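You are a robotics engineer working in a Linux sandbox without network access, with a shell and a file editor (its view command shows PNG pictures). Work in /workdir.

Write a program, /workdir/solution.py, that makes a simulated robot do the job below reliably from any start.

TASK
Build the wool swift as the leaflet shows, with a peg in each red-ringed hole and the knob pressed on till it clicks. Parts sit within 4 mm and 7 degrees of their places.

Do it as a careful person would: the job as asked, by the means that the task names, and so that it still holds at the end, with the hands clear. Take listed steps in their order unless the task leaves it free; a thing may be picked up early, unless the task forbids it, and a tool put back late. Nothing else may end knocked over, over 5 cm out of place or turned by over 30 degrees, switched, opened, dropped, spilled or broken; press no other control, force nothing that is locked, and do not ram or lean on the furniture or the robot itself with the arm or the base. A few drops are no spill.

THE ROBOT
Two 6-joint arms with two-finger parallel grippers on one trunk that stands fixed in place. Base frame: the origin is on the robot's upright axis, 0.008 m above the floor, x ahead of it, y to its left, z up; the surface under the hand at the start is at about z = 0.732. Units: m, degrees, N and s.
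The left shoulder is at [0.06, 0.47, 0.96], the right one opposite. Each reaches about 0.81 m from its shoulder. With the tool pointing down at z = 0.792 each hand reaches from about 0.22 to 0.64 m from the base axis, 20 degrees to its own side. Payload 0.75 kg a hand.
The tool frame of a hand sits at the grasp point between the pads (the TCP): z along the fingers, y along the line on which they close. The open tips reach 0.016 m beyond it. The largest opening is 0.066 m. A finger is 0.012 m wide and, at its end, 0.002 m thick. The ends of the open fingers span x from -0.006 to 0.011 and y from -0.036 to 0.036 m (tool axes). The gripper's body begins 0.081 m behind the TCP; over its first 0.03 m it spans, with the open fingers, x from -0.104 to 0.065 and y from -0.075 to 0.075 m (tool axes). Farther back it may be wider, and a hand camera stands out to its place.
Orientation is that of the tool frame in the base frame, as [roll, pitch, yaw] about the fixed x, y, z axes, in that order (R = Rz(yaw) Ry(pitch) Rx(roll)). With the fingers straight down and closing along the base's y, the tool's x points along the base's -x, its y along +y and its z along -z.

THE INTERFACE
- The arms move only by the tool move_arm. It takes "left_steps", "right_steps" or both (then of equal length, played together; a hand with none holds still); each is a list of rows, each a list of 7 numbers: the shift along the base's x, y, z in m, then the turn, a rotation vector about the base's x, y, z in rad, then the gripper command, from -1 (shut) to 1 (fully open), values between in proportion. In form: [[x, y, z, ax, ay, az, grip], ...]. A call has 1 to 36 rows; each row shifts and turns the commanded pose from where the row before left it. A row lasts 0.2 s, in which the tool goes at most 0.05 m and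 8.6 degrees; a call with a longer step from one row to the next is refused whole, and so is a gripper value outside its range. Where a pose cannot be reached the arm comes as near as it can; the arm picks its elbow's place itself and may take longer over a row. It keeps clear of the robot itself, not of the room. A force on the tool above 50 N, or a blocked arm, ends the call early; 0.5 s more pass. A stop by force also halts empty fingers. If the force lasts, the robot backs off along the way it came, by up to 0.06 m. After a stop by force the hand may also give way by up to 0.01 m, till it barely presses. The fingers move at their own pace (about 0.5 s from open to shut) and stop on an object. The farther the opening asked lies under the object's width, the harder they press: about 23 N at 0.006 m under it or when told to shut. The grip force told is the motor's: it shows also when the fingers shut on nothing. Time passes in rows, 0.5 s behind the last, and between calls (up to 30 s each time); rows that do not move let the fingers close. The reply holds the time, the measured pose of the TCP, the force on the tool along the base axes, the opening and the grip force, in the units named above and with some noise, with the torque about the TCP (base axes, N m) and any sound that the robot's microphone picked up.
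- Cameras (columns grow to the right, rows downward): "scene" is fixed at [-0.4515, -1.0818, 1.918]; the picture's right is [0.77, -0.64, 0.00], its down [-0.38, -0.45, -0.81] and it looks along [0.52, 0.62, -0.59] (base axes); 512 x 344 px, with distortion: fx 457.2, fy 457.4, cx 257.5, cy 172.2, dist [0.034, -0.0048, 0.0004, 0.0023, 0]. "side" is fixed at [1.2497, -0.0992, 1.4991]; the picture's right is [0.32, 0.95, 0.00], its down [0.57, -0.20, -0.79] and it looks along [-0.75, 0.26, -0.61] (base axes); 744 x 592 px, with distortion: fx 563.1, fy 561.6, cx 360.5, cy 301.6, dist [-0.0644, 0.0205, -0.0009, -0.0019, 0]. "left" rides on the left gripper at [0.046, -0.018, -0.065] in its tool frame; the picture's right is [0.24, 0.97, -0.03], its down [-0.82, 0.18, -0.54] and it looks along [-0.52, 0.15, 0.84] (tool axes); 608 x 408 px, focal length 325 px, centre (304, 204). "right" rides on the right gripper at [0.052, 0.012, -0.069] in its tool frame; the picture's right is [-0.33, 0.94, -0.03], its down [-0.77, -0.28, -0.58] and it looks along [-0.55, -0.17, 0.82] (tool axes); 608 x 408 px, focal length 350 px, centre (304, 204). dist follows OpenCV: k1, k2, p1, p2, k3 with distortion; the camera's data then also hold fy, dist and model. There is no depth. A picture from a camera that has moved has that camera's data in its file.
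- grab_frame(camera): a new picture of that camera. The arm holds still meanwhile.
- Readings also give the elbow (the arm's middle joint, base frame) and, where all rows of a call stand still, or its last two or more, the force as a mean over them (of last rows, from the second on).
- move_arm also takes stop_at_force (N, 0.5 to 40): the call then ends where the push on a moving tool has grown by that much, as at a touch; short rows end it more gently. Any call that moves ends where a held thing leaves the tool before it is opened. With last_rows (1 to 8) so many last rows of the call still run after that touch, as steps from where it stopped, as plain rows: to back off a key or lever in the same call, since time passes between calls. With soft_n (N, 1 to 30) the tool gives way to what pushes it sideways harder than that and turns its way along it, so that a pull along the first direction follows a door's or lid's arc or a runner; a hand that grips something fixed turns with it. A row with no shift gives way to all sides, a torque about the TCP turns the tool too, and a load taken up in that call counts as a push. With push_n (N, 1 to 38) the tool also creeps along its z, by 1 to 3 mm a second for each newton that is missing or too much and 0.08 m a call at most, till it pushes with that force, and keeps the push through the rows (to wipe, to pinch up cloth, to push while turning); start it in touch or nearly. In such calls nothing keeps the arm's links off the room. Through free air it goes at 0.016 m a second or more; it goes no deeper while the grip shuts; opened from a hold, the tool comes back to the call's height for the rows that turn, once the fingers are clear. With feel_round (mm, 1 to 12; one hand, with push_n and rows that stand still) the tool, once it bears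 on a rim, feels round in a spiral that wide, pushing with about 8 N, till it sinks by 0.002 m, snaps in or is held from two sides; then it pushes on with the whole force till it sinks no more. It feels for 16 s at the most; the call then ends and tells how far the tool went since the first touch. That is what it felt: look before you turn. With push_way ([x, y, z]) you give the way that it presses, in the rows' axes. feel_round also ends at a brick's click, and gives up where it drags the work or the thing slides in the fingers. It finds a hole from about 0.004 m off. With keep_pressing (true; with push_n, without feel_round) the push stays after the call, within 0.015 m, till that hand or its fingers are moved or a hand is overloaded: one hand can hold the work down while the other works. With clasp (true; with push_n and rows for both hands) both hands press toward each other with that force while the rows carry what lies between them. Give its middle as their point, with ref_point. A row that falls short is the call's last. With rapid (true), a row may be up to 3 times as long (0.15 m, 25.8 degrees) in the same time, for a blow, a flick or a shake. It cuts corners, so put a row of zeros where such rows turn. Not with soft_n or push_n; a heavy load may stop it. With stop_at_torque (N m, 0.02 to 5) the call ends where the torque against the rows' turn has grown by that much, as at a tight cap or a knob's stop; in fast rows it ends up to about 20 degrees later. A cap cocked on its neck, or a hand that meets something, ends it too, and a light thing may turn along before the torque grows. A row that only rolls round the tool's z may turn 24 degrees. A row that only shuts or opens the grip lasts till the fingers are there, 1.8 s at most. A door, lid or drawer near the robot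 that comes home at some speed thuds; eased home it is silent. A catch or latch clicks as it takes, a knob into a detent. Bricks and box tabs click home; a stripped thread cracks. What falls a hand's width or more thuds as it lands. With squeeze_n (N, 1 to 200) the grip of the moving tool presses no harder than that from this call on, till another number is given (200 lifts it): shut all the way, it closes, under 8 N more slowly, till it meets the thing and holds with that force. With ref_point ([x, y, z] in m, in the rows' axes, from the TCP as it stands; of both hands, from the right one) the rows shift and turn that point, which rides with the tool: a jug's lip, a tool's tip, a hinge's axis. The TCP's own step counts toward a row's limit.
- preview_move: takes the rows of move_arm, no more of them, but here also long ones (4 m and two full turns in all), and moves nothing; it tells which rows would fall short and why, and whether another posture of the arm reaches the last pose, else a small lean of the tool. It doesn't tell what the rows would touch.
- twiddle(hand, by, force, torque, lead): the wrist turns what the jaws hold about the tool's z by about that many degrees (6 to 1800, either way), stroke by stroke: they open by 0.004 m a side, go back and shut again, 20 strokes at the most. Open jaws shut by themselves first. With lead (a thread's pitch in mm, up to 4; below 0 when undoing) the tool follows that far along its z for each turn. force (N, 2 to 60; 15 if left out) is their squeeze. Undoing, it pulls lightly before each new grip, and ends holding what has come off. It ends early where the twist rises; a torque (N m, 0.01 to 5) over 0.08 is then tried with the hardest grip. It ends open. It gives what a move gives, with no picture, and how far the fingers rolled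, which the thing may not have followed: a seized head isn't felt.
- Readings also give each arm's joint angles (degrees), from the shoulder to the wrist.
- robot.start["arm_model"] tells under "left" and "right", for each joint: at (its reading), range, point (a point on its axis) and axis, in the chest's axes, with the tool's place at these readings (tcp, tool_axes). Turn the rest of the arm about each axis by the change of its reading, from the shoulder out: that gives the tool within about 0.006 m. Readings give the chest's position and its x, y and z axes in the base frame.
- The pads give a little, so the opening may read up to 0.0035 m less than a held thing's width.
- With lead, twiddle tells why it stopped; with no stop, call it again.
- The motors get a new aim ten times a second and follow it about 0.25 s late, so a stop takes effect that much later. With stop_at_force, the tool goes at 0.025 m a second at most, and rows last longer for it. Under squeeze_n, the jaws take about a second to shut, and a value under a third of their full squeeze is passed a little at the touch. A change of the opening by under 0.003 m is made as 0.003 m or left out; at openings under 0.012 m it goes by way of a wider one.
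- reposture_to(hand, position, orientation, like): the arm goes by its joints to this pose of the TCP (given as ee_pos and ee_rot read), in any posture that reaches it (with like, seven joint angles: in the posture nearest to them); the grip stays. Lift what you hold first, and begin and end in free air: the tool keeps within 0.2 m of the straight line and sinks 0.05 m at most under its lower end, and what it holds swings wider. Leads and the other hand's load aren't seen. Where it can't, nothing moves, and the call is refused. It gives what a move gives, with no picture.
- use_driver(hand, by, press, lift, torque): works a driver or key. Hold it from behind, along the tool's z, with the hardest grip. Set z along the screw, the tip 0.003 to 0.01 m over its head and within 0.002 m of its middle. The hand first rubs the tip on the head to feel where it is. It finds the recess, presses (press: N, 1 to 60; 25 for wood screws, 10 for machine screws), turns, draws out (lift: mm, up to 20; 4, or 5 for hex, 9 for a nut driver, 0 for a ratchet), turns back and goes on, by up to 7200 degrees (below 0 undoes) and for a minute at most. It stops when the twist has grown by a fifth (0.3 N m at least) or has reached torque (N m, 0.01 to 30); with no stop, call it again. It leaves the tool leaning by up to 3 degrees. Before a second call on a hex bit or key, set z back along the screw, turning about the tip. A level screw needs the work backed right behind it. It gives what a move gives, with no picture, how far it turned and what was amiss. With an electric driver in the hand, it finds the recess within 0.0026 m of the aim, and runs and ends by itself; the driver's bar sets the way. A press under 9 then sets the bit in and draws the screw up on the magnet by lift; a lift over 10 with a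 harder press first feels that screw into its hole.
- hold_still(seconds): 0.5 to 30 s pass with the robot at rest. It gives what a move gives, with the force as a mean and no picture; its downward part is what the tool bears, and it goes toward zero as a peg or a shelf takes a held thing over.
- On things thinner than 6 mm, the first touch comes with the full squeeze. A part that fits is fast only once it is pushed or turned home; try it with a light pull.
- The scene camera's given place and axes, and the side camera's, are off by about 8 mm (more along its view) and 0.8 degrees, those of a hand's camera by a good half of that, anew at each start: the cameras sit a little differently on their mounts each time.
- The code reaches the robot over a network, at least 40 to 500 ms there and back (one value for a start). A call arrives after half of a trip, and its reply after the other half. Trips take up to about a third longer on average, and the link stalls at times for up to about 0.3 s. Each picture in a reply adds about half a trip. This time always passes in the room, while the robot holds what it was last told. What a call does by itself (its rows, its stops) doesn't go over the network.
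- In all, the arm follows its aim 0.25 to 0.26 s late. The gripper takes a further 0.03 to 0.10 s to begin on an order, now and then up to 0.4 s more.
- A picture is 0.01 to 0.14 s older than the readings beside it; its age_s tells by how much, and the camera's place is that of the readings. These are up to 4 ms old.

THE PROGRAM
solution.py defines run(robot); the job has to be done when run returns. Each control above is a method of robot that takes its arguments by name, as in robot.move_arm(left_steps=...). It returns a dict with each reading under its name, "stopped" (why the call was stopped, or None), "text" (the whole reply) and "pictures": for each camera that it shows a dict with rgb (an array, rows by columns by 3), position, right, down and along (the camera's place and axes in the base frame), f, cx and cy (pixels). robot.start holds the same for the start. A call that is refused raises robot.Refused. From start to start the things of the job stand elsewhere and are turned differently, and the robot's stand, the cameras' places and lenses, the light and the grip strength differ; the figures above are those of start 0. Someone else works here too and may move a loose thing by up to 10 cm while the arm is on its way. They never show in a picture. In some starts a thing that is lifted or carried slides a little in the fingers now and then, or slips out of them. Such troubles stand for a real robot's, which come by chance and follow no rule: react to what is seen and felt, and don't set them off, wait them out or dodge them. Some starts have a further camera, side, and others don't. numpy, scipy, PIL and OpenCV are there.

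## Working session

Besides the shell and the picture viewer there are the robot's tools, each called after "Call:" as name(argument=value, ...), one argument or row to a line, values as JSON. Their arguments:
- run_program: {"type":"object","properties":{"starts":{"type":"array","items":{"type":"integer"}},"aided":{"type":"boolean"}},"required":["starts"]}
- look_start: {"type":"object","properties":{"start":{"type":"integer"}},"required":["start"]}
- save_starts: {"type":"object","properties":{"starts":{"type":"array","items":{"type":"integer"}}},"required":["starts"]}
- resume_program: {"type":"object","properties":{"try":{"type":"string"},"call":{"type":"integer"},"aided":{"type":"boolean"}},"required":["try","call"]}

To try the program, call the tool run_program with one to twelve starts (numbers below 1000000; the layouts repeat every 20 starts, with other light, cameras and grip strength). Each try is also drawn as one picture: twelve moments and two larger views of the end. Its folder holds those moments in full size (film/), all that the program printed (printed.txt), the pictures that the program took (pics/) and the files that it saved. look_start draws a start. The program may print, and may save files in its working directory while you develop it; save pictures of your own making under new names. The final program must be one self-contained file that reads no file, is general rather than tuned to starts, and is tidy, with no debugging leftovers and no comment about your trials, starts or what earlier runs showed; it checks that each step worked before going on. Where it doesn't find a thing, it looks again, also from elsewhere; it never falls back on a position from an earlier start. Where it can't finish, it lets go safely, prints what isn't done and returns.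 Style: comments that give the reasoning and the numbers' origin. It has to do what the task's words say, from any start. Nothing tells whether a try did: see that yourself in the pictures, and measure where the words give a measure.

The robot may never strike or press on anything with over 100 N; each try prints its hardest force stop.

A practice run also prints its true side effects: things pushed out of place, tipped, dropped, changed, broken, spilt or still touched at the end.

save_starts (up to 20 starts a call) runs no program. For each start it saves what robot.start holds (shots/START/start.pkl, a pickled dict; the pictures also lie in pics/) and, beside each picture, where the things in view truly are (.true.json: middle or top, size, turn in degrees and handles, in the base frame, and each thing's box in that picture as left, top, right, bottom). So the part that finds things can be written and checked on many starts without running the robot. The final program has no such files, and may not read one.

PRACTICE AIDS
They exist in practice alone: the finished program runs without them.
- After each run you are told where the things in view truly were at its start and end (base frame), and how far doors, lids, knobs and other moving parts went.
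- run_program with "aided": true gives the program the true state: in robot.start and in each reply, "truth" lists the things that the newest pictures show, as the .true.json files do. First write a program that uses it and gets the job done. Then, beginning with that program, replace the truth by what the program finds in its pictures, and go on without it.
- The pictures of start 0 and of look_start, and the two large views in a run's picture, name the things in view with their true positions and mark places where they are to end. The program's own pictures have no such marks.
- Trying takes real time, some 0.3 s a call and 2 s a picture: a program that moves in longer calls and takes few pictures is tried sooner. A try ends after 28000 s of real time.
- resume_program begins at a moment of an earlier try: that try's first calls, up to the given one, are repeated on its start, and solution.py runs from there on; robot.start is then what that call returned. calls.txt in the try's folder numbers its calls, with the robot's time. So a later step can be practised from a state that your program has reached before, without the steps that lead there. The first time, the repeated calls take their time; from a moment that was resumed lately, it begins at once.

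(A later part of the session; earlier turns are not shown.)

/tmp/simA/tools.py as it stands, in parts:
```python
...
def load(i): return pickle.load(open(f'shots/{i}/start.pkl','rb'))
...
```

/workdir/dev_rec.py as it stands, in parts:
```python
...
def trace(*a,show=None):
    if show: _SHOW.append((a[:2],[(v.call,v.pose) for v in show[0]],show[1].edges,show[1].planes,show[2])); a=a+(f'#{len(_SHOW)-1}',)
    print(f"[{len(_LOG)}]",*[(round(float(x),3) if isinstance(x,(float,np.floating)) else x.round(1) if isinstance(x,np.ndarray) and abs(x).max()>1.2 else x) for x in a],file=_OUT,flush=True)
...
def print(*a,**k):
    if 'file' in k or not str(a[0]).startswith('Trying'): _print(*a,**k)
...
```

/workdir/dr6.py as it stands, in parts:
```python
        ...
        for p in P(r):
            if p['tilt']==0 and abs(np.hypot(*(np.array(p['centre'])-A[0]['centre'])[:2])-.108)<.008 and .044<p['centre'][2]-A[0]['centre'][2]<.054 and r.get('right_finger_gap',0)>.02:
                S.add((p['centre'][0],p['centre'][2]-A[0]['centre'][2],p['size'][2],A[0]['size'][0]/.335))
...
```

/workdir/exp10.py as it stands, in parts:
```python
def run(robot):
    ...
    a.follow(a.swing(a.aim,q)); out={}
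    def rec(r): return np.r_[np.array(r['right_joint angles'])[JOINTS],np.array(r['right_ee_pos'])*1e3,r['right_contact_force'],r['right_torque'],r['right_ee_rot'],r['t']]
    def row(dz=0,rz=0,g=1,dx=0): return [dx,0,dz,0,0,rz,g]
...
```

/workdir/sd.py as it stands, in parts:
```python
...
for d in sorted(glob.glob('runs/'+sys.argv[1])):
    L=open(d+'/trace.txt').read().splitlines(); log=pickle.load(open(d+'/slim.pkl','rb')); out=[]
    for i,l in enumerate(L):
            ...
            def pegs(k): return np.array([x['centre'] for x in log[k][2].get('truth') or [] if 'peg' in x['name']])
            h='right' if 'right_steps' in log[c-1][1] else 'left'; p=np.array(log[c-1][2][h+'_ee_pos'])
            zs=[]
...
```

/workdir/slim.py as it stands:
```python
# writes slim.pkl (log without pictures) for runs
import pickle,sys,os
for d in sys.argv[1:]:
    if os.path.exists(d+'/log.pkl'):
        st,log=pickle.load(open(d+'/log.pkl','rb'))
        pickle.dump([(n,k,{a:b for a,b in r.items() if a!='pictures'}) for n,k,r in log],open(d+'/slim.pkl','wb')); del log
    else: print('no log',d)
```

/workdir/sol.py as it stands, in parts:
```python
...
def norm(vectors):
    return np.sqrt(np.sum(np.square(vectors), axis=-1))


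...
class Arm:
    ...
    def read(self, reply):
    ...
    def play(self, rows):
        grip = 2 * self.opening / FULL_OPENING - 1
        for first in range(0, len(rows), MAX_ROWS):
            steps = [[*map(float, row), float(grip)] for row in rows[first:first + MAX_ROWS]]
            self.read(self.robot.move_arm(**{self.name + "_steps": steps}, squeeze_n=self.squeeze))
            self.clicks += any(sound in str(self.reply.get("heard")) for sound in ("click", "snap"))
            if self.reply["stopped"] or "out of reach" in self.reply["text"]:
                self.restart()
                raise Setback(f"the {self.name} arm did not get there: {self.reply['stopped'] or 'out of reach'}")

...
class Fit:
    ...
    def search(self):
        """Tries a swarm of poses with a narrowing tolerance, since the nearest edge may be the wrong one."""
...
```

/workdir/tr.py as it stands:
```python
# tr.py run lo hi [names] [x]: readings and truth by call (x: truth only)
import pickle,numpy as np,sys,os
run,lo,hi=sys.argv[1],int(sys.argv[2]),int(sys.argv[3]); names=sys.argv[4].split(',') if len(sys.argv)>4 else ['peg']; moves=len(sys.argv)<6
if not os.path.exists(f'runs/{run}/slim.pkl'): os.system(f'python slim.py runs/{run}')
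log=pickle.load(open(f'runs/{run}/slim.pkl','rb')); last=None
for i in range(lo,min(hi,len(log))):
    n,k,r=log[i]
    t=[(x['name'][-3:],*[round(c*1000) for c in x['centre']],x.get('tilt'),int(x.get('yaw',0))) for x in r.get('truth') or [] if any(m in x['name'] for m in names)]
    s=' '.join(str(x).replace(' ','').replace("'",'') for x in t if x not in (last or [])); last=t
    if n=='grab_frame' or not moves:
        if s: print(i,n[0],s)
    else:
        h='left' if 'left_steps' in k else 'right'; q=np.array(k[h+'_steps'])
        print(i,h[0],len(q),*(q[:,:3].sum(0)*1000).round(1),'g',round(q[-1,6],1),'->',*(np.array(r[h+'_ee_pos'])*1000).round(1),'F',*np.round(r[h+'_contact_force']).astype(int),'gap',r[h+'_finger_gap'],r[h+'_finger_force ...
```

```bash
cd /workdir && export OMP_NUM_THREADS=1 && python slim.py runs/027* runs/026* >/dev/null 2>&1; cat > ex.py <<'E'
# ex.py GLOB: calls in which a free peg jumped (>8 mm), with what the program was doing
import glob,sys,pickle,numpy as np,re
for d in sorted(glob.glob('runs/'+sys.argv[1])):
    log=pickle.load(open(d+'/slim.pkl','rb')); L=[(int(l[1:l.index(']')]),l) for l in open(d+'/trace.txt').read().splitlines() if l[:1]=='[']; last=None
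    for i,(n,k,r) in enumerate(log):
        P=[(np.array(x['centre']),x['tilt']) for x in r.get('truth') or [] if 'peg' in x['name']]
        bad=sum(t>15 for _,t in P)
        if (last is not None and bad>last or 'thud' in str(r.get('heard'))) and n=='move_arm' and any(i-6<c<=i+1 and re.search(' sink | ease | rest ',l) for c,l in L):
            print(d[-3:],i,[l[:46] for c,l in L if c<=i+1 and re.search(' sink | ease | rest ',l)][-1:],[l[:34] for c,l in L if c<=i and 'steady' in l][-1:])
        last=bad
E
python ex.py "027*"; python sd.py "02[67]*"
```

```text
141 590 ['[587]    sink 0 2.121 [-0.186 -0.602] [0.5, 2.'] ['[563] steady peg 4 cost 1.98 [ 63.']
141 591 ['[587]    sink 0 2.121 [-0.186 -0.602] [0.5, 2.'] ['[563] steady peg 4 cost 1.98 [ 63.']
146 587 ['[586]    sink 0 1.285 [-0.187  0.081] [-1.0, -'] ['[563] steady peg 3 cost 3.489 [ 77']
146 588 ['[586]    sink 0 1.285 [-0.187  0.081] [-1.0, -'] ['[563] steady peg 3 cost 3.489 [ 77']
159 525 ['[524]    sink 0 2.05 [-0.572 -0.029] [1.2, 3.2'] ['[485] steady peg 2 cost 0.57 [42.6']
136 r-2.5 s1.5/5 fall0 h-0.1-1.4 | r-1.9 s13.0/5P6 fall-12 h-0.7+11.2 | r-2.0 s1.5/7 fall0 h-0.4-0.5 | r-3.2 s1.9/6 fall0 h-0.1-0.1
140 r-2.1 s2.2/5 fall2 h+0.0-0.3 | r-2.6 s1.2/8 fall0 h-0.3-0.6 | r-1.2 s1.4/6 fall0 h-0.3-0.4
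141 r-1.5 s0.8/6 fall-1 h-0.1-1.8 | r-1.2 s1.8/5 fall1 h-0.6-0.9 | r-1.8 s2.1/6 fall0 h-0.2-0.4 | r-3.5 s1.0/6 fall2 h-0.1-0.1 | r-1.0 s0.7/5 fall0 h+0.1+0.1
142 r-1.8 s0.9/4 fall0 h+0.3-0.2 | r-2.4 s1.8/8 fall1 h-0.2-2.1 | r-1.8 s1.9/7P4 fall3 h-0.6-1.0
144 r-1.5 s2.0/6 fall0 h-0.4-0.3 | r-1.8 s1.6/5 fall1 h-0.8-1.3 | r-1.9 s1.1/7 fall1 h-0.2-0.1
146 r-1.3 s2.5/5 fall2 h-0.4-0.4 | r-5.8 s1.3/5 fall77 h-0.1-0.9 | r-1.7 s2.5/3 fall3 h-1.7-1.7 | r-1.5 s1.5/5 fall1 h-0.2-0.4 | r-1.2 s1.8/5 fall1 h+0.0+0.0 | r-1.3 s1.2/6 fall1 h-0.8-0.8
149 r-1.2 s0.8/6 fall0 h-0.1-0.2 | r-1.5 s0.8/9P4 fall0 h+0.0+0.1 | r-1.1 s1.4/7 fall0 h+0.1-0.6
152 r-1.6 s1.1/5 fall1 h-0.2-1.3 | r-1.7 s0.4/4 fall0 h+0.3-0.8 | r-2.1 s1.2/5 fall1 h-0.4-0.4
154 
155 r-1.1 s1.4/6 fall1 h-0.8-0.6 | r-1.6 s1.2/6 fall2 h-1.1-1.0
156 r-1.3 s1.9/5 fall0 h-0.1-0.2 | r-1.4 s0.5/5 fall0 h-1.0-2.2 | r-2.4 s1.5/6 fall0 h-0.1+0.0
158 r-3.8 s1.3/6 fall0 h-0.5-0.5 | r-1.6 s0.6/7 fall0 h+0.2-1.1 | r-2.2 s2.1/6 fall2 h-0.7-0.6
159 r-1.1 s2.0/12P4 fall88 h+0.0+0.0 | r-2.3 s0.2/5 fall0 h-0.2-1.6 | r-1.0 s2.3/4 fall2 h-2.0-3.4 | r-1.3 s1.9/3 fall1 h-0.5-0.5
```

```bash
cd /workdir && export OMP_NUM_THREADS=1 && python tr.py 027_start141 582 592 arm,peg | cut -c1-230; echo; python tr.py 027_start146 577 589 arm,peg | cut -c1-230; echo; python tr.py 027_start159 519 527 arm,peg | cut -c1-230
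```

```text
582 r 1 -0.1 0.1 -2.8 g -1.0 -> 427.0 -103.4 872.0 F -4 -3 4 gap 0.0117 5.6  (arm,404,2,804,1,100) (arm,404,2,804,0,10) (peg,298,-17,854,0,-63) (peg,424,-105,865,0,-42) (peg,385,109,852,1,61) (peg,511,20,853,0,-149)
583 r 1 -0.2 -0.1 -1.5 g -1.0 -> 426.9 -102.8 869.5 F 1 2 4 gap 0.0117 5.2  (arm,404,2,804,1,10) (peg,298,-17,853,1,-63) (peg,424,-105,863,0,-42) (peg,511,21,853,1,-149)
584 r 1 0.1 -0.0 -2.7 g -1.0 -> 427.3 -102.5 866.7 F 1 2 3 gap 0.0117 5.3  (arm,405,2,804,1,101) (peg,425,-104,860,0,-42) (peg,384,109,852,1,61)
585 r 1 -0.2 -0.2 -2.9 g -1.0 -> 426.9 -102.7 864.0 F 0 1 3 gap 0.0117 5.3  (peg,424,-104,857,0,-42)
586 r 1 0.0 -0.1 -2.8 g -1.0 -> 427.0 -102.5 861.8 F 0 2 4 gap 0.0117 5.2  (peg,424,-104,855,0,-42)
587 r 2 0.5 1.4 6.9 g -1.0 -> 427.1 -102.4 861.6 F -2 -2 1 gap 0.0117 6.0  (arm,404,2,804,0,10) (peg,298,-17,853,0,-63) (peg,511,21,853,0,-149)
588 r 4 0.0 0.0 0.0 g 0.3 -> 426.8 -102.3 861.4 F -2 -1 0 gap 0.0437 0.1  (arm,404,2,804,1,10) (peg,298,-17,853,1,-63) (peg,424,-104,855,1,-42) (peg,511,21,853,1,-149)
589 r 8 -34.7 1.4 87.3 g 0.3 -> 393.4 -103.2 933.3 F 1 0 -6 gap 0.0437 0.2  
590 l 10 0.9 -3.2 23.9 g -1.0 -> 369.2 154.7 841.2 F 1 0 -6 gap 0.0 24.5 thud, thud, thud (arm,405,1,804,0,63) (arm,405,1,804,0,-28) (peg,395,-221,15,89,-45) (peg,182,-416,181,175,-62) (peg,398,188,764,89,135) (peg,466,116,764,89,
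591 l 24 -50.2 230.3 141.5 g -1.0 -> 320.1 379.1 990.0 F -1 -1 -6 gap 0.0 23.8 thud, thud (peg,177,-419,15,89,-30) (peg,393,192,764,89,-51)

577 g (arm,400,-45,787,0,99) (arm,399,-46,788,3,-171) (peg,292,-62,831,3,-77) (peg,569,-262,791,0,14) (peg,383,60,836,0,-104) (peg,504,-28,861,0,125)
578 r 2 2.8 0.9 20.0 g -1.0 -> 504.3 -27.0 860.8 F 7 9 -2 gap 0.0116 5.1  (arm,399,-45,788,3,-171) (peg,504,-27,860,1,125)
579 r 1 -1.1 -3.2 -25.6 g -1.0 -> 505.2 -27.5 859.7 F -1 0 4 gap 0.0116 5.1  (peg,505,-28,859,1,125)
580 r 1 -0.1 -0.7 -1.8 g -1.0 -> 505.5 -28.4 857.5 F 0 -1 3 gap 0.0116 5.3  (peg,383,61,836,0,-104) (peg,505,-29,856,1,125)
581 r 1 -0.2 0.3 -3.2 g -1.0 -> 505.5 -28.5 854.3 F -4 -3 4 gap 0.0116 5.3  (peg,383,60,836,0,-104) (peg,505,-29,853,0,125)
582 r 1 -0.3 0.3 -3.1 g -1.0 -> 505.6 -28.4 853.8 F -1 0 5 gap 0.0116 5.4  (arm,400,-45,788,3,-171) (peg,292,-62,832,3,-77)
583 r 1 -0.3 0.3 -1.3 g -1.0 -> 505.2 -28.8 850.5 F 0 1 3 gap 0.0116 5.8  (peg,292,-62,831,3,-76) (peg,505,-29,849,0,125)
584 r 1 -0.2 0.5 -3.2 g -1.0 -> 505.6 -28.5 847.6 F 2 2 4 gap 0.0116 5.6  (peg,506,-29,846,0,125)
585 r 1 -0.6 0.4 -2.9 g -1.0 -> 505.3 -28.1 843.5 F -1 -2 4 gap 0.0116 5.4  (peg,383,61,836,0,-104) (peg,505,-29,842,0,125)
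586 r 2 0.8 -0.1 -0.3 g -1.0 -> 505.2 -28.0 843.4 F -2 -3 3 gap 0.0116 5.3  
587 r 4 0.0 0.0 0.0 g 0.3 -> 505.2 -28.3 842.6 F -5 -5 2 gap 0.0436 0.0 thud, thud, thud (arm,399,-42,787,0,82) (arm,399,-42,787,0,170) (peg,81,596,131,102,-30) (peg,480,105,748,89,-68) (peg,464,-114,765,110,155)
588 r 8 -26.7 -28.5 91.6 g 0.3 -> 478.0 -55.8 911.3 F 10 10 -2 gap 0.0436 0.1 thud, thud (peg,96,455,-1,89,-168) (peg,486,-168,748,89,-70)

519 r 1 -0.0 0.4 6.3 g -1.0 -> 270.4 52.0 860.5 F 5 11 -2 gap 0.0115 4.9  (arm,371,59,798,0,90) (arm,371,59,798,0,-180) (peg,265,60,854,2,-31) (peg,491,-174,803,0,-86) (peg,371,166,847,0,49) (peg,496,-240,803,0,16)
520 r 1 -1.6 -2.6 -23.4 g -1.0 -> 269.5 52.1 859.3 F 1 0 4 gap 0.0115 5.2  (peg,264,60,852,2,-30)
521 r 1 0.5 -0.4 -2.4 g -1.0 -> 269.4 52.2 857.6 F 2 3 5 gap 0.0115 5.3  (peg,264,60,850,2,-30)
522 r 1 0.6 -0.4 -2.1 g -1.0 -> 270.1 52.0 855.7 F 1 4 3 gap 0.0115 5.2  (peg,265,60,848,2,-31)
523 r 1 -0.1 -0.1 -1.3 g -1.0 -> 270.2 51.7 854.7 F 1 3 4 gap 0.0115 4.8  (arm,371,59,798,0,-179) (peg,264,59,847,2,-31)
524 r 2 1.9 2.6 11.3 g -1.0 -> 270.4 51.7 854.7 F -3 -5 -1 gap 0.0115 5.0  (arm,372,59,798,0,90) (peg,265,59,847,2,-31)
525 r 4 0.0 0.0 0.0 g 0.3 -> 270.4 51.8 854.7 F 2 8 1 gap 0.0437 0.2 thud, thud, thud, thud (arm,376,56,798,0,6) (arm,376,56,798,0,97) (peg,284,144,759,89,127) (peg,247,-1266,21,89,-128)
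526 r 8 -6.6 -20.6 95.0 g 0.3 -> 264.5 31.7 933.4 F -2 -1 -7 gap 0.0437 0.1  (arm,376,56,798,0,5) (arm,375,56,798,0,95) (peg,276,155,759,89,-58) (peg,639,-668,10,89,7)
```

```bash
cd /workdir && export OMP_NUM_THREADS=1 && cat > rel.py <<'E'
# rel.py GLOB: every peg release on the swift: how (e=eased, s=sunk), measured to-go/tilt, true tilt of the peg, true fall
import glob,sys,pickle,numpy as np,re
for d in sorted(glob.glob('runs/'+sys.argv[1])):
    log=pickle.load(open(d+'/slim.pkl','rb')); L=[(int(l[1:l.index(']')]),l) for l in open(d+'/trace.txt').read().splitlines() if l[:1]=='[']; out=[]
    for i,(n,k,r) in enumerate(log):
        if n!='move_arm' or 'right_steps' not in k or k['right_steps'][0][6]<-.9: continue
        j=max([j for j in range(max(i-12,0),i) if 'right_steps' in log[j][1]],default=None)
        if j is None or log[j][1]['right_steps'][0][6]>-.9 or not .0095<log[j][2]['right_finger_gap']<.0135: continue
        l=[l for c,l in L if i-2<=c<=i and re.search(' sink | ease ',l)]
        if not l: continue
        p=np.array(r['right_ee_pos']); near=lambda rr:min([x for x in rr.get('truth') or [] if 'peg' in x['name']],key=lambda x:np.linalg.norm(np.array(x['centre'])-p),default=None)
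        a,b=near(log[i-1][2]),near(r); l=l[-1]
        s='e%.1f/%.1f'%(float(l.split()[4]),float(l.split('tilt ')[1].split()[0])) if ' ease ' in l else 's'
        if a and b:
            f=np.linalg.norm(np.array(a['centre'])-b['centre'])*1e3; s+=f":T{a['tilt']}"+(' BOOM' if f>8 else '')
        if s[0]=='e' or 'T0' not in s or 'BOOM' in s: out.append(s)
    print(d[5:8],d[-3:],' '.join(out))
E
python rel.py "02[3-7]*"; python tr.py 027_start159 500 519 peg | cut -c1-150
```

```text
023 100 e1.3/1.7:T1 s:T1 e-0.5/1.3:T2 e0.7/1.2:T1 e1.1/0.6:T1
023 101 e0.9/1.2:T1 e0.9/0.5:T1 e0.6/0.9:T1 e0.7/0.9:T1
023 102 e0.8/0.4:T1 e-0.8/0.7:T0 e0.2/1.1:T1 e1.3/0.3:T0
023 104 e0.7/0.3:T1 e0.3/0.1:T0 e1.0/0.9:T1 e1.1/0.7:T1
023 106 e0.9/0.2:T1 e-0.3/1.6:T1 e0.6/0.6:T0 e1.0/0.4:T1
023 110 e1.2/0.5:T0 e0.9/0.5:T0 e1.2/1.3:T1 e1.3/1.5:T2
023 114 e0.7/0.9:T1 e-0.3/0.9:T1 e1.2/0.8:T1 e1.3/0.9:T0
023 115 e0.8/0.7:T0 e0.9/0.9:T1 e0.8/0.8:T1 e0.3/0.7:T1
023 116 e1.3/0.5:T1 s:T1 e1.2/0.9:T1 e0.4/0.2:T0 e1.0/0.6:T0
023 117 e0.6/0.4:T1 e0.3/1.4:T1 e1.3/0.2:T0 e1.0/0.4:T1
023 118 e0.8/0.6:T0 e0.1/0.8:T1 e0.4/0.1:T0 e1.1/0.2:T0
023 119 e0.3/0.9:T0 e0.9/0.2:T0 e0.4/0.2:T0 e0.4/0.1:T0
500 r 1 0.8 1.5 11.4 g -1.0 -> 269.7 51.5 866.7 F 4 11 -2 gap 0.0115 5.3  (peg,264,59,859,1,-29) (peg,491,-174,803,0,-86) (peg,371,166,847,0,49) (peg,
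501 r 1 0.0 0.1 2.0 g -1.0 -> 269.9 51.4 866.7 F -2 -1 -7 gap 0.0115 5.7  
502 r 1 -0.2 0.0 0.6 g -1.0 -> 269.9 51.4 866.7 F -1 -2 -5 gap 0.0115 5.1  
503 r 1 -0.2 0.0 0.6 g -1.0 -> 269.7 51.0 866.6 F 0 -3 -7 gap 0.0115 5.2  
504 r 1 -0.1 0.1 0.6 g -1.0 -> 269.7 51.0 866.6 F -1 -1 -5 gap 0.0115 4.8  
505 r 1 -0.1 0.1 0.6 g -1.0 -> 270.1 52.0 868.2 F -2 -3 -5 gap 0.0115 5.4  (peg,265,60,861,1,-29)
506 r 1 -0.4 -0.5 -0.5 g -1.0 -> 270.3 52.1 869.1 F 5 11 -3 gap 0.0115 5.3  (peg,265,60,862,1,-29)
507 r 1 -0.6 -0.7 -1.1 g -1.0 -> 270.1 52.4 869.7 F 3 7 -4 gap 0.0115 5.3  
508 r 1 -0.9 -2.8 -20.6 g -1.0 -> 270.0 52.4 869.4 F 2 6 3 gap 0.0115 5.4  (peg,264,60,862,1,-29)
509 r 1 -0.0 -0.7 -3.3 g -1.0 -> 270.1 52.4 869.3 F 1 5 5 gap 0.0115 5.3  
510 r 1 -0.2 -0.6 6.3 g -1.0 -> 269.7 51.4 868.8 F 0 2 0 gap 0.0115 5.2  (peg,264,59,861,1,-29)
511 r 1 -0.4 -1.1 -4.7 g -1.0 -> 269.4 49.8 867.2 F -1 -3 2 gap 0.0115 5.2  (peg,264,58,860,0,-29)
512 r 1 1.1 3.1 1.2 g -1.0 -> 269.9 50.0 868.0 F -7 -14 -1 gap 0.0115 5.2  
513 r 1 -0.2 0.8 -0.0 g -1.0 -> 268.8 51.0 868.3 F -7 -14 0 gap 0.0115 5.2  (peg,263,59,861,0,-29)
514 r 1 0.8 0.1 -2.2 g -1.0 -> 270.0 50.9 866.0 F -6 -11 0 gap 0.0115 5.1  (peg,264,59,859,0,-29)
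515 r 1 -0.3 0.4 -2.6 g -1.0 -> 270.1 51.6 864.3 F -4 -11 2 gap 0.0115 5.4  (peg,265,59,857,0,-29)
516 r 1 -0.5 -0.4 -2.8 g -1.0 -> 270.6 52.9 863.8 F -2 -5 4 gap 0.0115 5.3  (peg,265,61,857,1,-30)
517 r 1 -0.8 -1.1 -2.2 g -1.0 -> 270.4 53.2 861.6 F 0 -2 2 gap 0.0115 5.2  (peg,265,61,854,2,-30)
518 r 1 0.7 1.5 14.6 g -1.0 -> 270.4 53.0 861.3 F 2 4 -1 gap 0.0115 4.7  (peg,265,61,854,2,-31)Traceback (most recent call last):
  File "/workdir/rel.py", line 4, in <module>
    log=pickle.load(open(d+'/slim.pkl','rb')); L=[(int(l[1:l.index(']')]),l) for l in open(d+'/trace.txt').read().splitlines() if l[:1]=='[']; out=[]
                    ~~~~^^^^^^^^^^^^^^^^^^^^
FileNotFoundError: [Errno 2] No such file or directory: 'runs/024_start114/slim.pkl'
```

```bash
cd /workdir && wc -l src/* && cat src/70_build.py
```

```text
   114 src/00_head.py
   195 src/10_shape.py
   294 src/20_arm.py
   105 src/30_view.py
   107 src/35_calib.py
   120 src/40_fit.py
    95 src/45_search.py
   188 src/50_part.py
   343 src/60_bench.py
   330 src/65_hands.py
   394 src/70_build.py
  2285 total
# ---------------------------------------------------------------- building

ARMS_TO_FEET = 40 * DEG   # the light arm's turn against the light foot in the leaflet's view from above
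HOLE_FLOOR = 4            # mm of wood under the foot's blind hole
KNOB_GAP = 3.5            # mm between arms and knob: 4.8 as it rests on the spindle, 2 once it has clicked
SINKING = 0.7 * MM        # twice what the cameras err by in a ring's height, half of what throws pegs out
PEG_SQUEEZE = 4           # N while a peg goes in: it weighs 0.1 N, and pads that are pressed flat would flick it
PATIENCE = 10             # tries for each part


class Builder(Handler):
    """Puts the swift together."""

    def __init__(self, robot):
        super().__init__(robot)
        self.site = None         # the foot's place
        self.rings = []          # the pegs' places
        self.disturbed = False   # whether the swift may have been touched since it was last looked at

    def make_kit(self):
        """The parts in the leaflet's order."""
        scale = self.scale
        self.foot, self.cross_foot = Bar("foot", FOOT, True, scale), Bar("cross foot", FOOT, False, scale)
        self.light_arm = Bar("light arm", ARM, True, scale, PEG_HOLES)
        self.dark_arm = Bar("dark arm", ARM, False, scale, PEG_HOLES)
        self.spindle, self.bush, self.knob = Spindle("spindle", scale), Bush("bush", scale), Knob("knob", scale)
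        self.pegs = [Peg(f"peg {number}", scale) for number in (1, 2, 3, 4)]
        self.stack = [self.foot, self.cross_foot, self.spindle, self.bush, self.light_arm, self.dark_arm, self.knob]
        self.parts = self.stack + self.pegs
        self.foot.riders = self.cross_foot.riders = self.parts
        self.light_arm.riders = self.dark_arm.riders = [self.light_arm, self.dark_arm, *self.pegs]
        self.spindle.holders = [self.board @ pose(BLOCK_HOLE * scale * MM)]
        for peg in self.pegs:
            peg.holders = [self.board @ pose(hole * scale * MM) for hole in RACK_HOLES]

    def take_stock(self):
        views = self.survey()
        self.make_kit()
        search = Search(views, apply(self.board, WORK_AREA))
        # The plainest things first, so that their edges are not taken for a smaller thing's.
        for alike in ([self.dark_arm, self.light_arm], [self.cross_foot, self.foot], self.pegs, [self.knob],
                      [self.bush], [self.spindle]):
            self.find(alike, search)
        for part in self.parts:
            if part.pose is None:
                views += self.locate(part)
        for light, dark in ((self.foot, self.cross_foot), (self.light_arm, self.dark_arm)):
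            dark.pose, light.pose = sorted((light.pose, dark.pose),
                                           key=lambda frame: self.colour_of(dark.shape, frame, views, ())[1])
        # The hand leans outward, so the nearest pegs are taken first.
        shoulder = min((arm.shoulder for arm in self.arms), key=lambda point: norm(point - self.pegs[0].middle))
        frames = sorted((peg.pose for peg in self.pegs), key=lambda frame: norm(frame[:3, 3] - shoulder))
        for peg, frame in zip(self.pegs, frames):
            peg.pose = frame
        self.peg_shoulder = shoulder
        self.rings = [ring for bar in (self.light_arm, self.dark_arm) for ring in self.find_rings(bar, views)]

    def find_rings(self, bar, views):
        """The red-ringed holes of an arm, one in each half, as (arm, place along it)."""
        def redness(x):
            points = apply(bar.pose, ([x, 0, ARM[2]] + 0.41 * RING * spokes(16)) * self.scale * MM)
            seen = [(view, points[view.shows(points)]) for view in views]
            tones = [sample(view.tones, view.project(spots)[None])[0] for view, spots in seen if len(spots)]
            return np.median(np.concatenate(tones) @ [0, 1, -1]) if tones else -np.inf

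        place = abs(max(PEG_HOLES, key=redness))
        trace("rings", bar.name, place, [round(redness(x)) if np.isfinite(redness(x)) else None for x in PEG_HOLES])
        bar.shape = bar.make_shape((-place, place))
        return [(bar, side * place * self.scale * MM) for side in (-1, 1)]

    # ---- where things go

    def choose_site(self):
        """A pose for the foot at which the swift stands clear of the other parts and both hands reach all of it.

        Best is midway between the shoulders, just clear of the robot's stand, with each foot pointing at a shoulder.
        """
        def crowding(site):
            crossed = [site, site @ pose(axes=rot_z(np.pi / 2))]
            feet = np.concatenate([apply(frame, self.foot.shape.skin[::3]) for frame in crossed])
            if np.any(abs(apply(inverse(self.board), feet)[:, :2]) > BOARD[:2] * self.scale * MM / 2):
                return np.inf
            raised = pose((self.foot.height + self.bush.height) * UP, rot_z(ARMS_TO_FEET))
            arms = np.concatenate([apply(frame @ raised, self.light_arm.shape.skin[::3]) for frame in crossed])
            late = self.fixtures + [part.body for part in (self.knob, *self.pegs)]
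            rooms = np.array([clearance(feet, self.bodies(self.foot), 0.06), clearance(arms, late, 0.06)])
            return np.sum((0.06 / rooms - 1) ** 2) if rooms.min() > 0.01 else np.inf

        options = []
        for x, y, turn in itertools.product(np.arange(0.36, 0.56, 0.015), np.arange(-0.12, 0.13, 0.02),
                                            range(-40, 41, 10)):
            site = pose([x, y, self.level], rot_z((50 + turn) * DEG))
            # The hand that sets the pegs has to reach past the middle, if with a light load and more lean.
            rings = apply(site @ pose(axes=rot_z(ARMS_TO_FEET)), self.rings[0][1] * spokes(4))
            reach = max(norm((rings - self.peg_shoulder)[:, :2]).max() - 0.02,
                        *(norm((site[:3, 3] - arm.shoulder)[:2]) for arm in self.arms))
            options.append((((reach - 0.55) / 0.05) ** 2 + (turn / 25) ** 2, site))
        _, site = cheapest(options, crowding)
        if site is None:
            raise Setback("there is no room for the swift")
        trace("site", site[:3, 3], bearing(site[:3, 0]) / DEG, _)
        return site

    def seat_of(self, part):
        """The part's seat on the swift as that was last seen."""
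        def upright(place, height, turn=0.0):
            return pose([*place[:2], self.level + height], rot_z(turn))

        def across(bar):
            return bearing(bar.pose[:3, 0]) + np.pi / 2

        if part is self.foot:
            return Seat(self.site)
        feet = self.foot.height
        if part is self.cross_foot:
            return Seat(upright(self.foot.middle, 0, across(self.foot)), feet, [self.foot])
        hole = apply(self.cross_foot.pose, feet * UP)
        floor = HOLE_FLOOR * self.scale * MM
        if part is self.spindle:
            return Seat(upright(hole, floor), feet - floor, [self.foot, self.cross_foot])
        tip, length = apply(self.spindle.pose, self.spindle.height * UP), floor + self.spindle.height
        post = [self.cross_foot, self.spindle]
        if part is self.bush:
            return Seat(upright(hole, feet), length - feet, post, tip)
        under = feet + self.bush.height
        if part is self.light_arm:
            turn = across(self.cross_foot) + ARMS_TO_FEET
            return Seat(upright(self.spindle.middle, under, turn), length - under, post, tip)
        if part is self.dark_arm:
            return Seat(upright(self.light_arm.middle, under, across(self.light_arm)), length - under, [self.light_arm])
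        if part is self.knob:
            over = under + self.dark_arm.height + KNOB_GAP * self.scale * MM
            return Seat(upright(self.dark_arm.middle, over), length - over, [self.dark_arm])
        bar, place = self.rings[self.pegs.index(part)]
        tenon = PEG[2][1] * self.scale * MM
        return Seat(pose(apply(bar.pose, [place, 0, bar.height]) - tenon * UP), tenon, [bar])

    def is_seated(self, part):
        """Whether the part, as last seen, is within a little less than the 4 mm and 7 degrees that are asked."""
        offset = inverse(self.seat_of(part).pose) @ part.pose
        turn = abs(wrap(bearing(offset[:3, 0]), np.pi))
        trace("seated?", part.name, offset[:3, 3] / MM, "tilt", tilt_of(offset) / DEG, "turn", turn / DEG)
        # The spindle keeps bush and knob straight; they are too squat for their tilt to be seen that finely.
        if tilt_of(offset) > (25 if part in (self.bush, self.knob) else 6.5) * DEG or abs(offset[2, 3]) > 3.5 * MM:
            return False
        if part is self.foot:   # it need only be handy
            return norm(offset[:2, 3]) < 10 * MM and turn < 6 * DEG
        return norm(offset[:2, 3]) < 3.5 * MM and (turn < 6 * DEG or not isinstance(part, Bar))

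    # ---- mounting

    def steady(self, arm, peg):
        """Rests the free hand's shut fingers on the other end of a peg's arm, if they get there; tells whether so.

        The arms see-saw under less than 0.4 N, which cannot be felt. If one springs back, as when a peg that has
        caught on the hole's edge slips in, the jolt makes all other pegs rattle out. Steadied, it cannot tip.
        """
        bar, place = self.rings[self.pegs.index(peg)]
        things, busy = self.bodies(bar) + self.ground + self.clutter, self.swept(arm.other, self.seat_of(peg))
        options = []
        for rank, along in enumerate(LANDS):
            spot = apply(bar.pose, [-np.sign(place) * along * self.scale * MM, 0, bar.height])
            for lean, side_lean, spin in itertools.product(range(-10, 51, 10), range(-30, 31, 15), range(-90, 91, 30)):
                axes = leaning(arm, spot, lean, side_lean, spin)
                tip = FINGERTIPS[np.argmin(FINGERTIPS @ axes[2])]
                tool = pose(spot - axes @ tip, axes)
                options.append((arm.strain(tool) + 0.3 * rank ** 2 + 2 * (1 + axes[2, 2]), (tool, tip)))

        def crowding(option):
            bodies = arm.bodies(arm.reach(option[0]), 0)
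            room = min(clearance(skin_of(bodies), things, 0.04), clearance(skin_of(bodies[2:]), [bar.body], 0.04),
                       clearance(skin_of(bodies), busy, 0.055) - 0.015)
            return (0.04 / room - 1) ** 2 if room > 0.012 else np.inf

        def cut_off(option):
            return np.inf if self.route(arm, shifted(option[0], HOVER * UP), arm.other.joints) is None else 0

        arm.set_opening(0)
        _, choice = cheapest(options, crowding, cut_off)
        trace("steady", peg.name, "cost", _, choice and arm.joints_for(choice[0]) / DEG)
        if choice is None:
            arm.set_opening(FULL_OPENING)
            return False
        tool, tip = choice
        self.travel(arm, shifted(tool, HOVER * UP), has_priority=False)
        arm.glide(shifted(tool, 7 * MM * UP), 6 * MM)
        arm.settle(shifted(tool, 4 * MM * UP), tip, 2 * MM)
        for height in np.arange(3, -10, -0.8) * MM:
            arm.nudge(shifted(tool, height * UP), tip, fine=True)
            trace("   rest", -arm.miss(tool, tip) / MM)
            if arm.miss(tool, tip)[2] > MM:
                break
        self.track(bar, [View(arm), View(arm.other)])
        return True

    def ease_in(self, arm):
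        """Eases the held peg into an arm that is not steadied; tells whether it is so far in that it may be let go.

        It is lowered by small steps, while both cameras watch whether its ring sinks.
        """
        peg, tip = arm.held, arm.hold[:3, 3]
        seat = self.seat_of(peg)
        level, wanted = seat.pose[2, 3], seat.depth + 4 * MM   # of the untouched seat, and of the tip above that
        way, inside = arm.fine_way(self.tool_for(arm, seat.pose), tip), False
        arm.glide(way(wanted + 3 * MM), 6 * MM)
        arm.settle(way(wanted), tip, MM)
        for _ in range(40):
            self.check_load(arm, seat, [View(arm), View(arm.other)])
            seat, seen = self.seat_of(peg), arm.tool
            to_go = (seen @ arm.hold)[2, 3] - seat.pose[2, 3]
            if to_go > seat.depth:
                level = seat.pose[2, 3]
            sunk = level - seat.pose[2, 3] - min(to_go, 0)
            trace("ease", "to go", to_go / MM, "sunk", sunk / MM, "off", ((seen @ arm.hold) - seat.pose)[:2, 3] / MM, "wanted", wanted / MM, "tilt", tilt_of(seen @ arm.hold) / DEG, "askew", tilt_of(way(to_go) @ inverse(seen)) / DEG)
            inside = to_go < seat.depth - 3.5 * MM   # the chamfers of hole and peg are 2 mm deep together
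            if to_go < PEG_FALL and sunk < SINKING if inside else sunk > SINKING:
                break
            if not inside:
                tip = arm.hold[:3, 3]
                way = arm.fine_way(self.tool_for(arm, seat.at(sunk)), tip)
            for _ in range(6):
                wanted += 0.6 * MM if sunk > SINKING else -0.6 * MM
                arm.nudge(way(wanted), tip, fine=True)
                if sunk > SINKING or abs(arm.miss(seen, tip)[2]) > 0.6 * MM:
                    break
        return inside

    def insert(self, arm):
        """Puts the held part into its seat, and looks whether it is there."""
        part, helper = arm.held, arm.other
        opening = self.carry(arm, self.seat_of(part))
        if part in self.pegs:
            arm.set_opening(0, PEG_SQUEEZE)
        self.disturbed = True
        for _ in range(3):
            self.inspect_load(arm, self.seat_of(part))
            steadied = part in self.pegs and self.steady(helper, part)
            seat = self.seat_of(part)
            if self.ease_in(arm) if part in self.pegs and not steadied else self.lower(arm, seat):
                self.let_go(arm, opening)
            else:
                arm.glide(self.tool_for(arm, seat.at(seat.depth + HOVER)), 6 * MM)
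            if steadied:
                helper.glide(shifted(helper.tool, HOVER * UP), 2 * MM)
                self.park(helper, has_priority=False)
            if not arm.held:
                break
        else:
            raise Setback(f"the {part.name} does not go in")
        part.pose = self.seat_of(part).pose
        views = [View(arm)]
        views.append(self.look_at(part, views, [helper]) if steadied else View(helper))
        for base in seat.bases:
            self.track(base, views)
        if not (self.refit(part, views) and self.is_seated(part)):
            raise Setback(f"the {part.name} is not seen in its seat")
        self.disturbed = False

    def press_knob(self):
        """Presses on the knob's dome, harder and harder, till it clicks. Fingers that grip it would slide."""
        knob, opening, tips = self.knob, 13 * MM, 8.5 * MM   # tips this far apart centre themselves on the dome
        frame, options = pose(knob.middle - knob.shape.middle), []
        for arm, lean in itertools.product(self.arms, (0, 10, 20, 30, 40)):
            grip = grip_at(knob.height * UP, lean * DEG, tips)
            cost, hand = self.hand_for(arm, knob, frame, grip, LIFT, [opening])
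            options.append((cost + (lean / 20) ** 2, (arm, hand)))
        _, choice = cheapest(options)
        if choice is None:
            raise Setback("no hand gets at the knob")
        arm, (tool, _) = choice
        trace("press", arm.name, arm.joints_for(tool) / DEG, tilt_of(tool) / DEG)
        self.park(arm.other)
        arm.opening = opening
        self.travel(arm, shifted(tool, LIFT * UP))
        self.disturbed = True
        arm.sink(lambda height: shifted(tool, height * UP), PAD + tips * UP, 2 * MM, -8 * MM, (0, *range(3, 40, 3)))
        arm.glide(shifted(tool, LIFT * UP))
        if not self.clicked:
            raise Setback("the knob has not clicked")

    @property
    def clicked(self):
        return any(arm.clicks for arm in self.arms)

    def fetch(self, part):
        """Picks a part up so that it can go into its seat, unless it is there. It may have to be laid anew first."""
        for _ in range(3):
            views = self.locate(part)
            if part is self.foot:
                self.site = self.choose_site()
            if self.is_seated(part):
                return
            overturned = isinstance(part, Bar) and tilt_of(part.pose) > 45 * DEG
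            seat = self.seat_of(part)
            plan = self.plan_grip(part, Seat(part.pose) if overturned else seat)
            if plan is None:
                place = self.stopover(part, seat)
                self.pick_up(part, views, *self.plan_grip(part, place))
                self.lay_down(self.carrier, place)
                continue
            self.pick_up(part, views, *plan)
            if overturned:
                self.hand_over(self.carrier)
            if self.hand_at(self.carrier, seat):
                return
            self.put_back(self.carrier)
        raise Setback(f"the {part.name} cannot be taken the right way up")

    def mount(self, part):
        """One try at having a part in its seat. After two tries with one grip, it is put back and gripped anew."""
        if self.carrier and (self.carrier.held is not part or part.tries % 2):
            self.put_back(self.carrier)
        if part in self.pegs and sum(peg.tries for peg in self.pegs) == 1:
            # First the ring on the helping hand's side, which that cannot steady, then the one next to the robot.
            order = [0.3, np.sign(self.peg_shoulder[1]), 0]
            self.rings.sort(key=lambda ring: apply(ring[0].pose, [ring[1], 0, 0]) @ order)
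        if not self.carrier:
            self.fetch(part)
        if self.carrier:
            self.insert(self.carrier)
        if part is self.knob and not self.clicked:
            self.press_knob()
        part.mounted = True

    def check_swift(self):
        """Looks where the swift stands now; what is not seen in its seat has to be mounted anew."""
        mounted = [part for part in self.parts if part.mounted]
        views = []
        for _ in range(3 if mounted else 0):
            views.append(self.look(skin_of([part.body for part in mounted]), views, distance=0.28))
        # The feet may have been pushed over the felt, and the arms turn freely.
        for bar in [bar for bar in (self.cross_foot, self.foot) if bar.mounted][:1]:
            self.track(bar, views, spreads(5, 1, 1, 4), [shifted(bar.pose, way) for way in (0, *0.012 * spokes(6))])
        for bar in [bar for bar in (self.dark_arm, self.light_arm) if bar.mounted][:1]:
            turns = [bar.pose @ pose(axes=rot_z(turn * DEG)) for turn in range(-40, 41, 5)]
            self.track(bar, views, spreads(2, 1, 2, 3), turns)
        if self.dark_arm.mounted:   # the arms have some play against each other
            self.refit(self.light_arm, views)
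        # The top part holds those under it in place, and the knob, once it has clicked, holds them all.
        for part in [part for part in reversed(mounted) if part in self.pegs or not self.clicked]:
            guesses = [part.pose, self.seat_of(part).pose]
            part.mounted = self.refit(part, views, guesses=guesses) and self.is_seated(part)
            if part.mounted and part in self.stack:
                break
        self.disturbed = False

    # ---- the whole job

    def next_part(self):
        """The first part that is not mounted, or of the pegs the one tried least; None if that is hopeless."""
        if self.clicked:
            self.knob.mounted = True
        waiting = [part for part in self.stack if not part.mounted]
        waiting += sorted((peg for peg in self.pegs if not peg.mounted), key=lambda peg: peg.tries // 2)
        return waiting[0] if waiting and waiting[0].tries < PATIENCE else None

    def build(self):
        self.take_stock()
        for _ in range(PATIENCE * len(self.parts)):
            try:
                if self.disturbed or not self.next_part():
                    self.check_swift()
                part = self.next_part()
                if part is None:
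                    return
                part.tries += 1
                self.mount(part)
            except Setback as setback:
                trace("SETBACK", setback)
                print(f"Trying again: {setback}.")
                with contextlib.suppress(Setback):
                    self.recover()

    def leave(self):
        """Takes the hands away, empty, and tells what is not done."""
        for _ in range(3):
            with contextlib.suppress(Setback):
                if self.carrier:
                    self.put_back(self.carrier)
            with contextlib.suppress(Setback):
                self.recover()
        missing = [part.name for part in self.parts if not part.mounted] if self.parts else ["all parts"]
        trace("END", missing)
        print(f"Not mounted: {', '.join(missing)}." if missing else "The swift is built.")


def run(robot):
    builder = Builder(robot)
    try:
        builder.build()
    except Setback as setback:
        trace("SETBACK", setback)
        print(f"Cannot go on: {setback}.")
    builder.leave()
```

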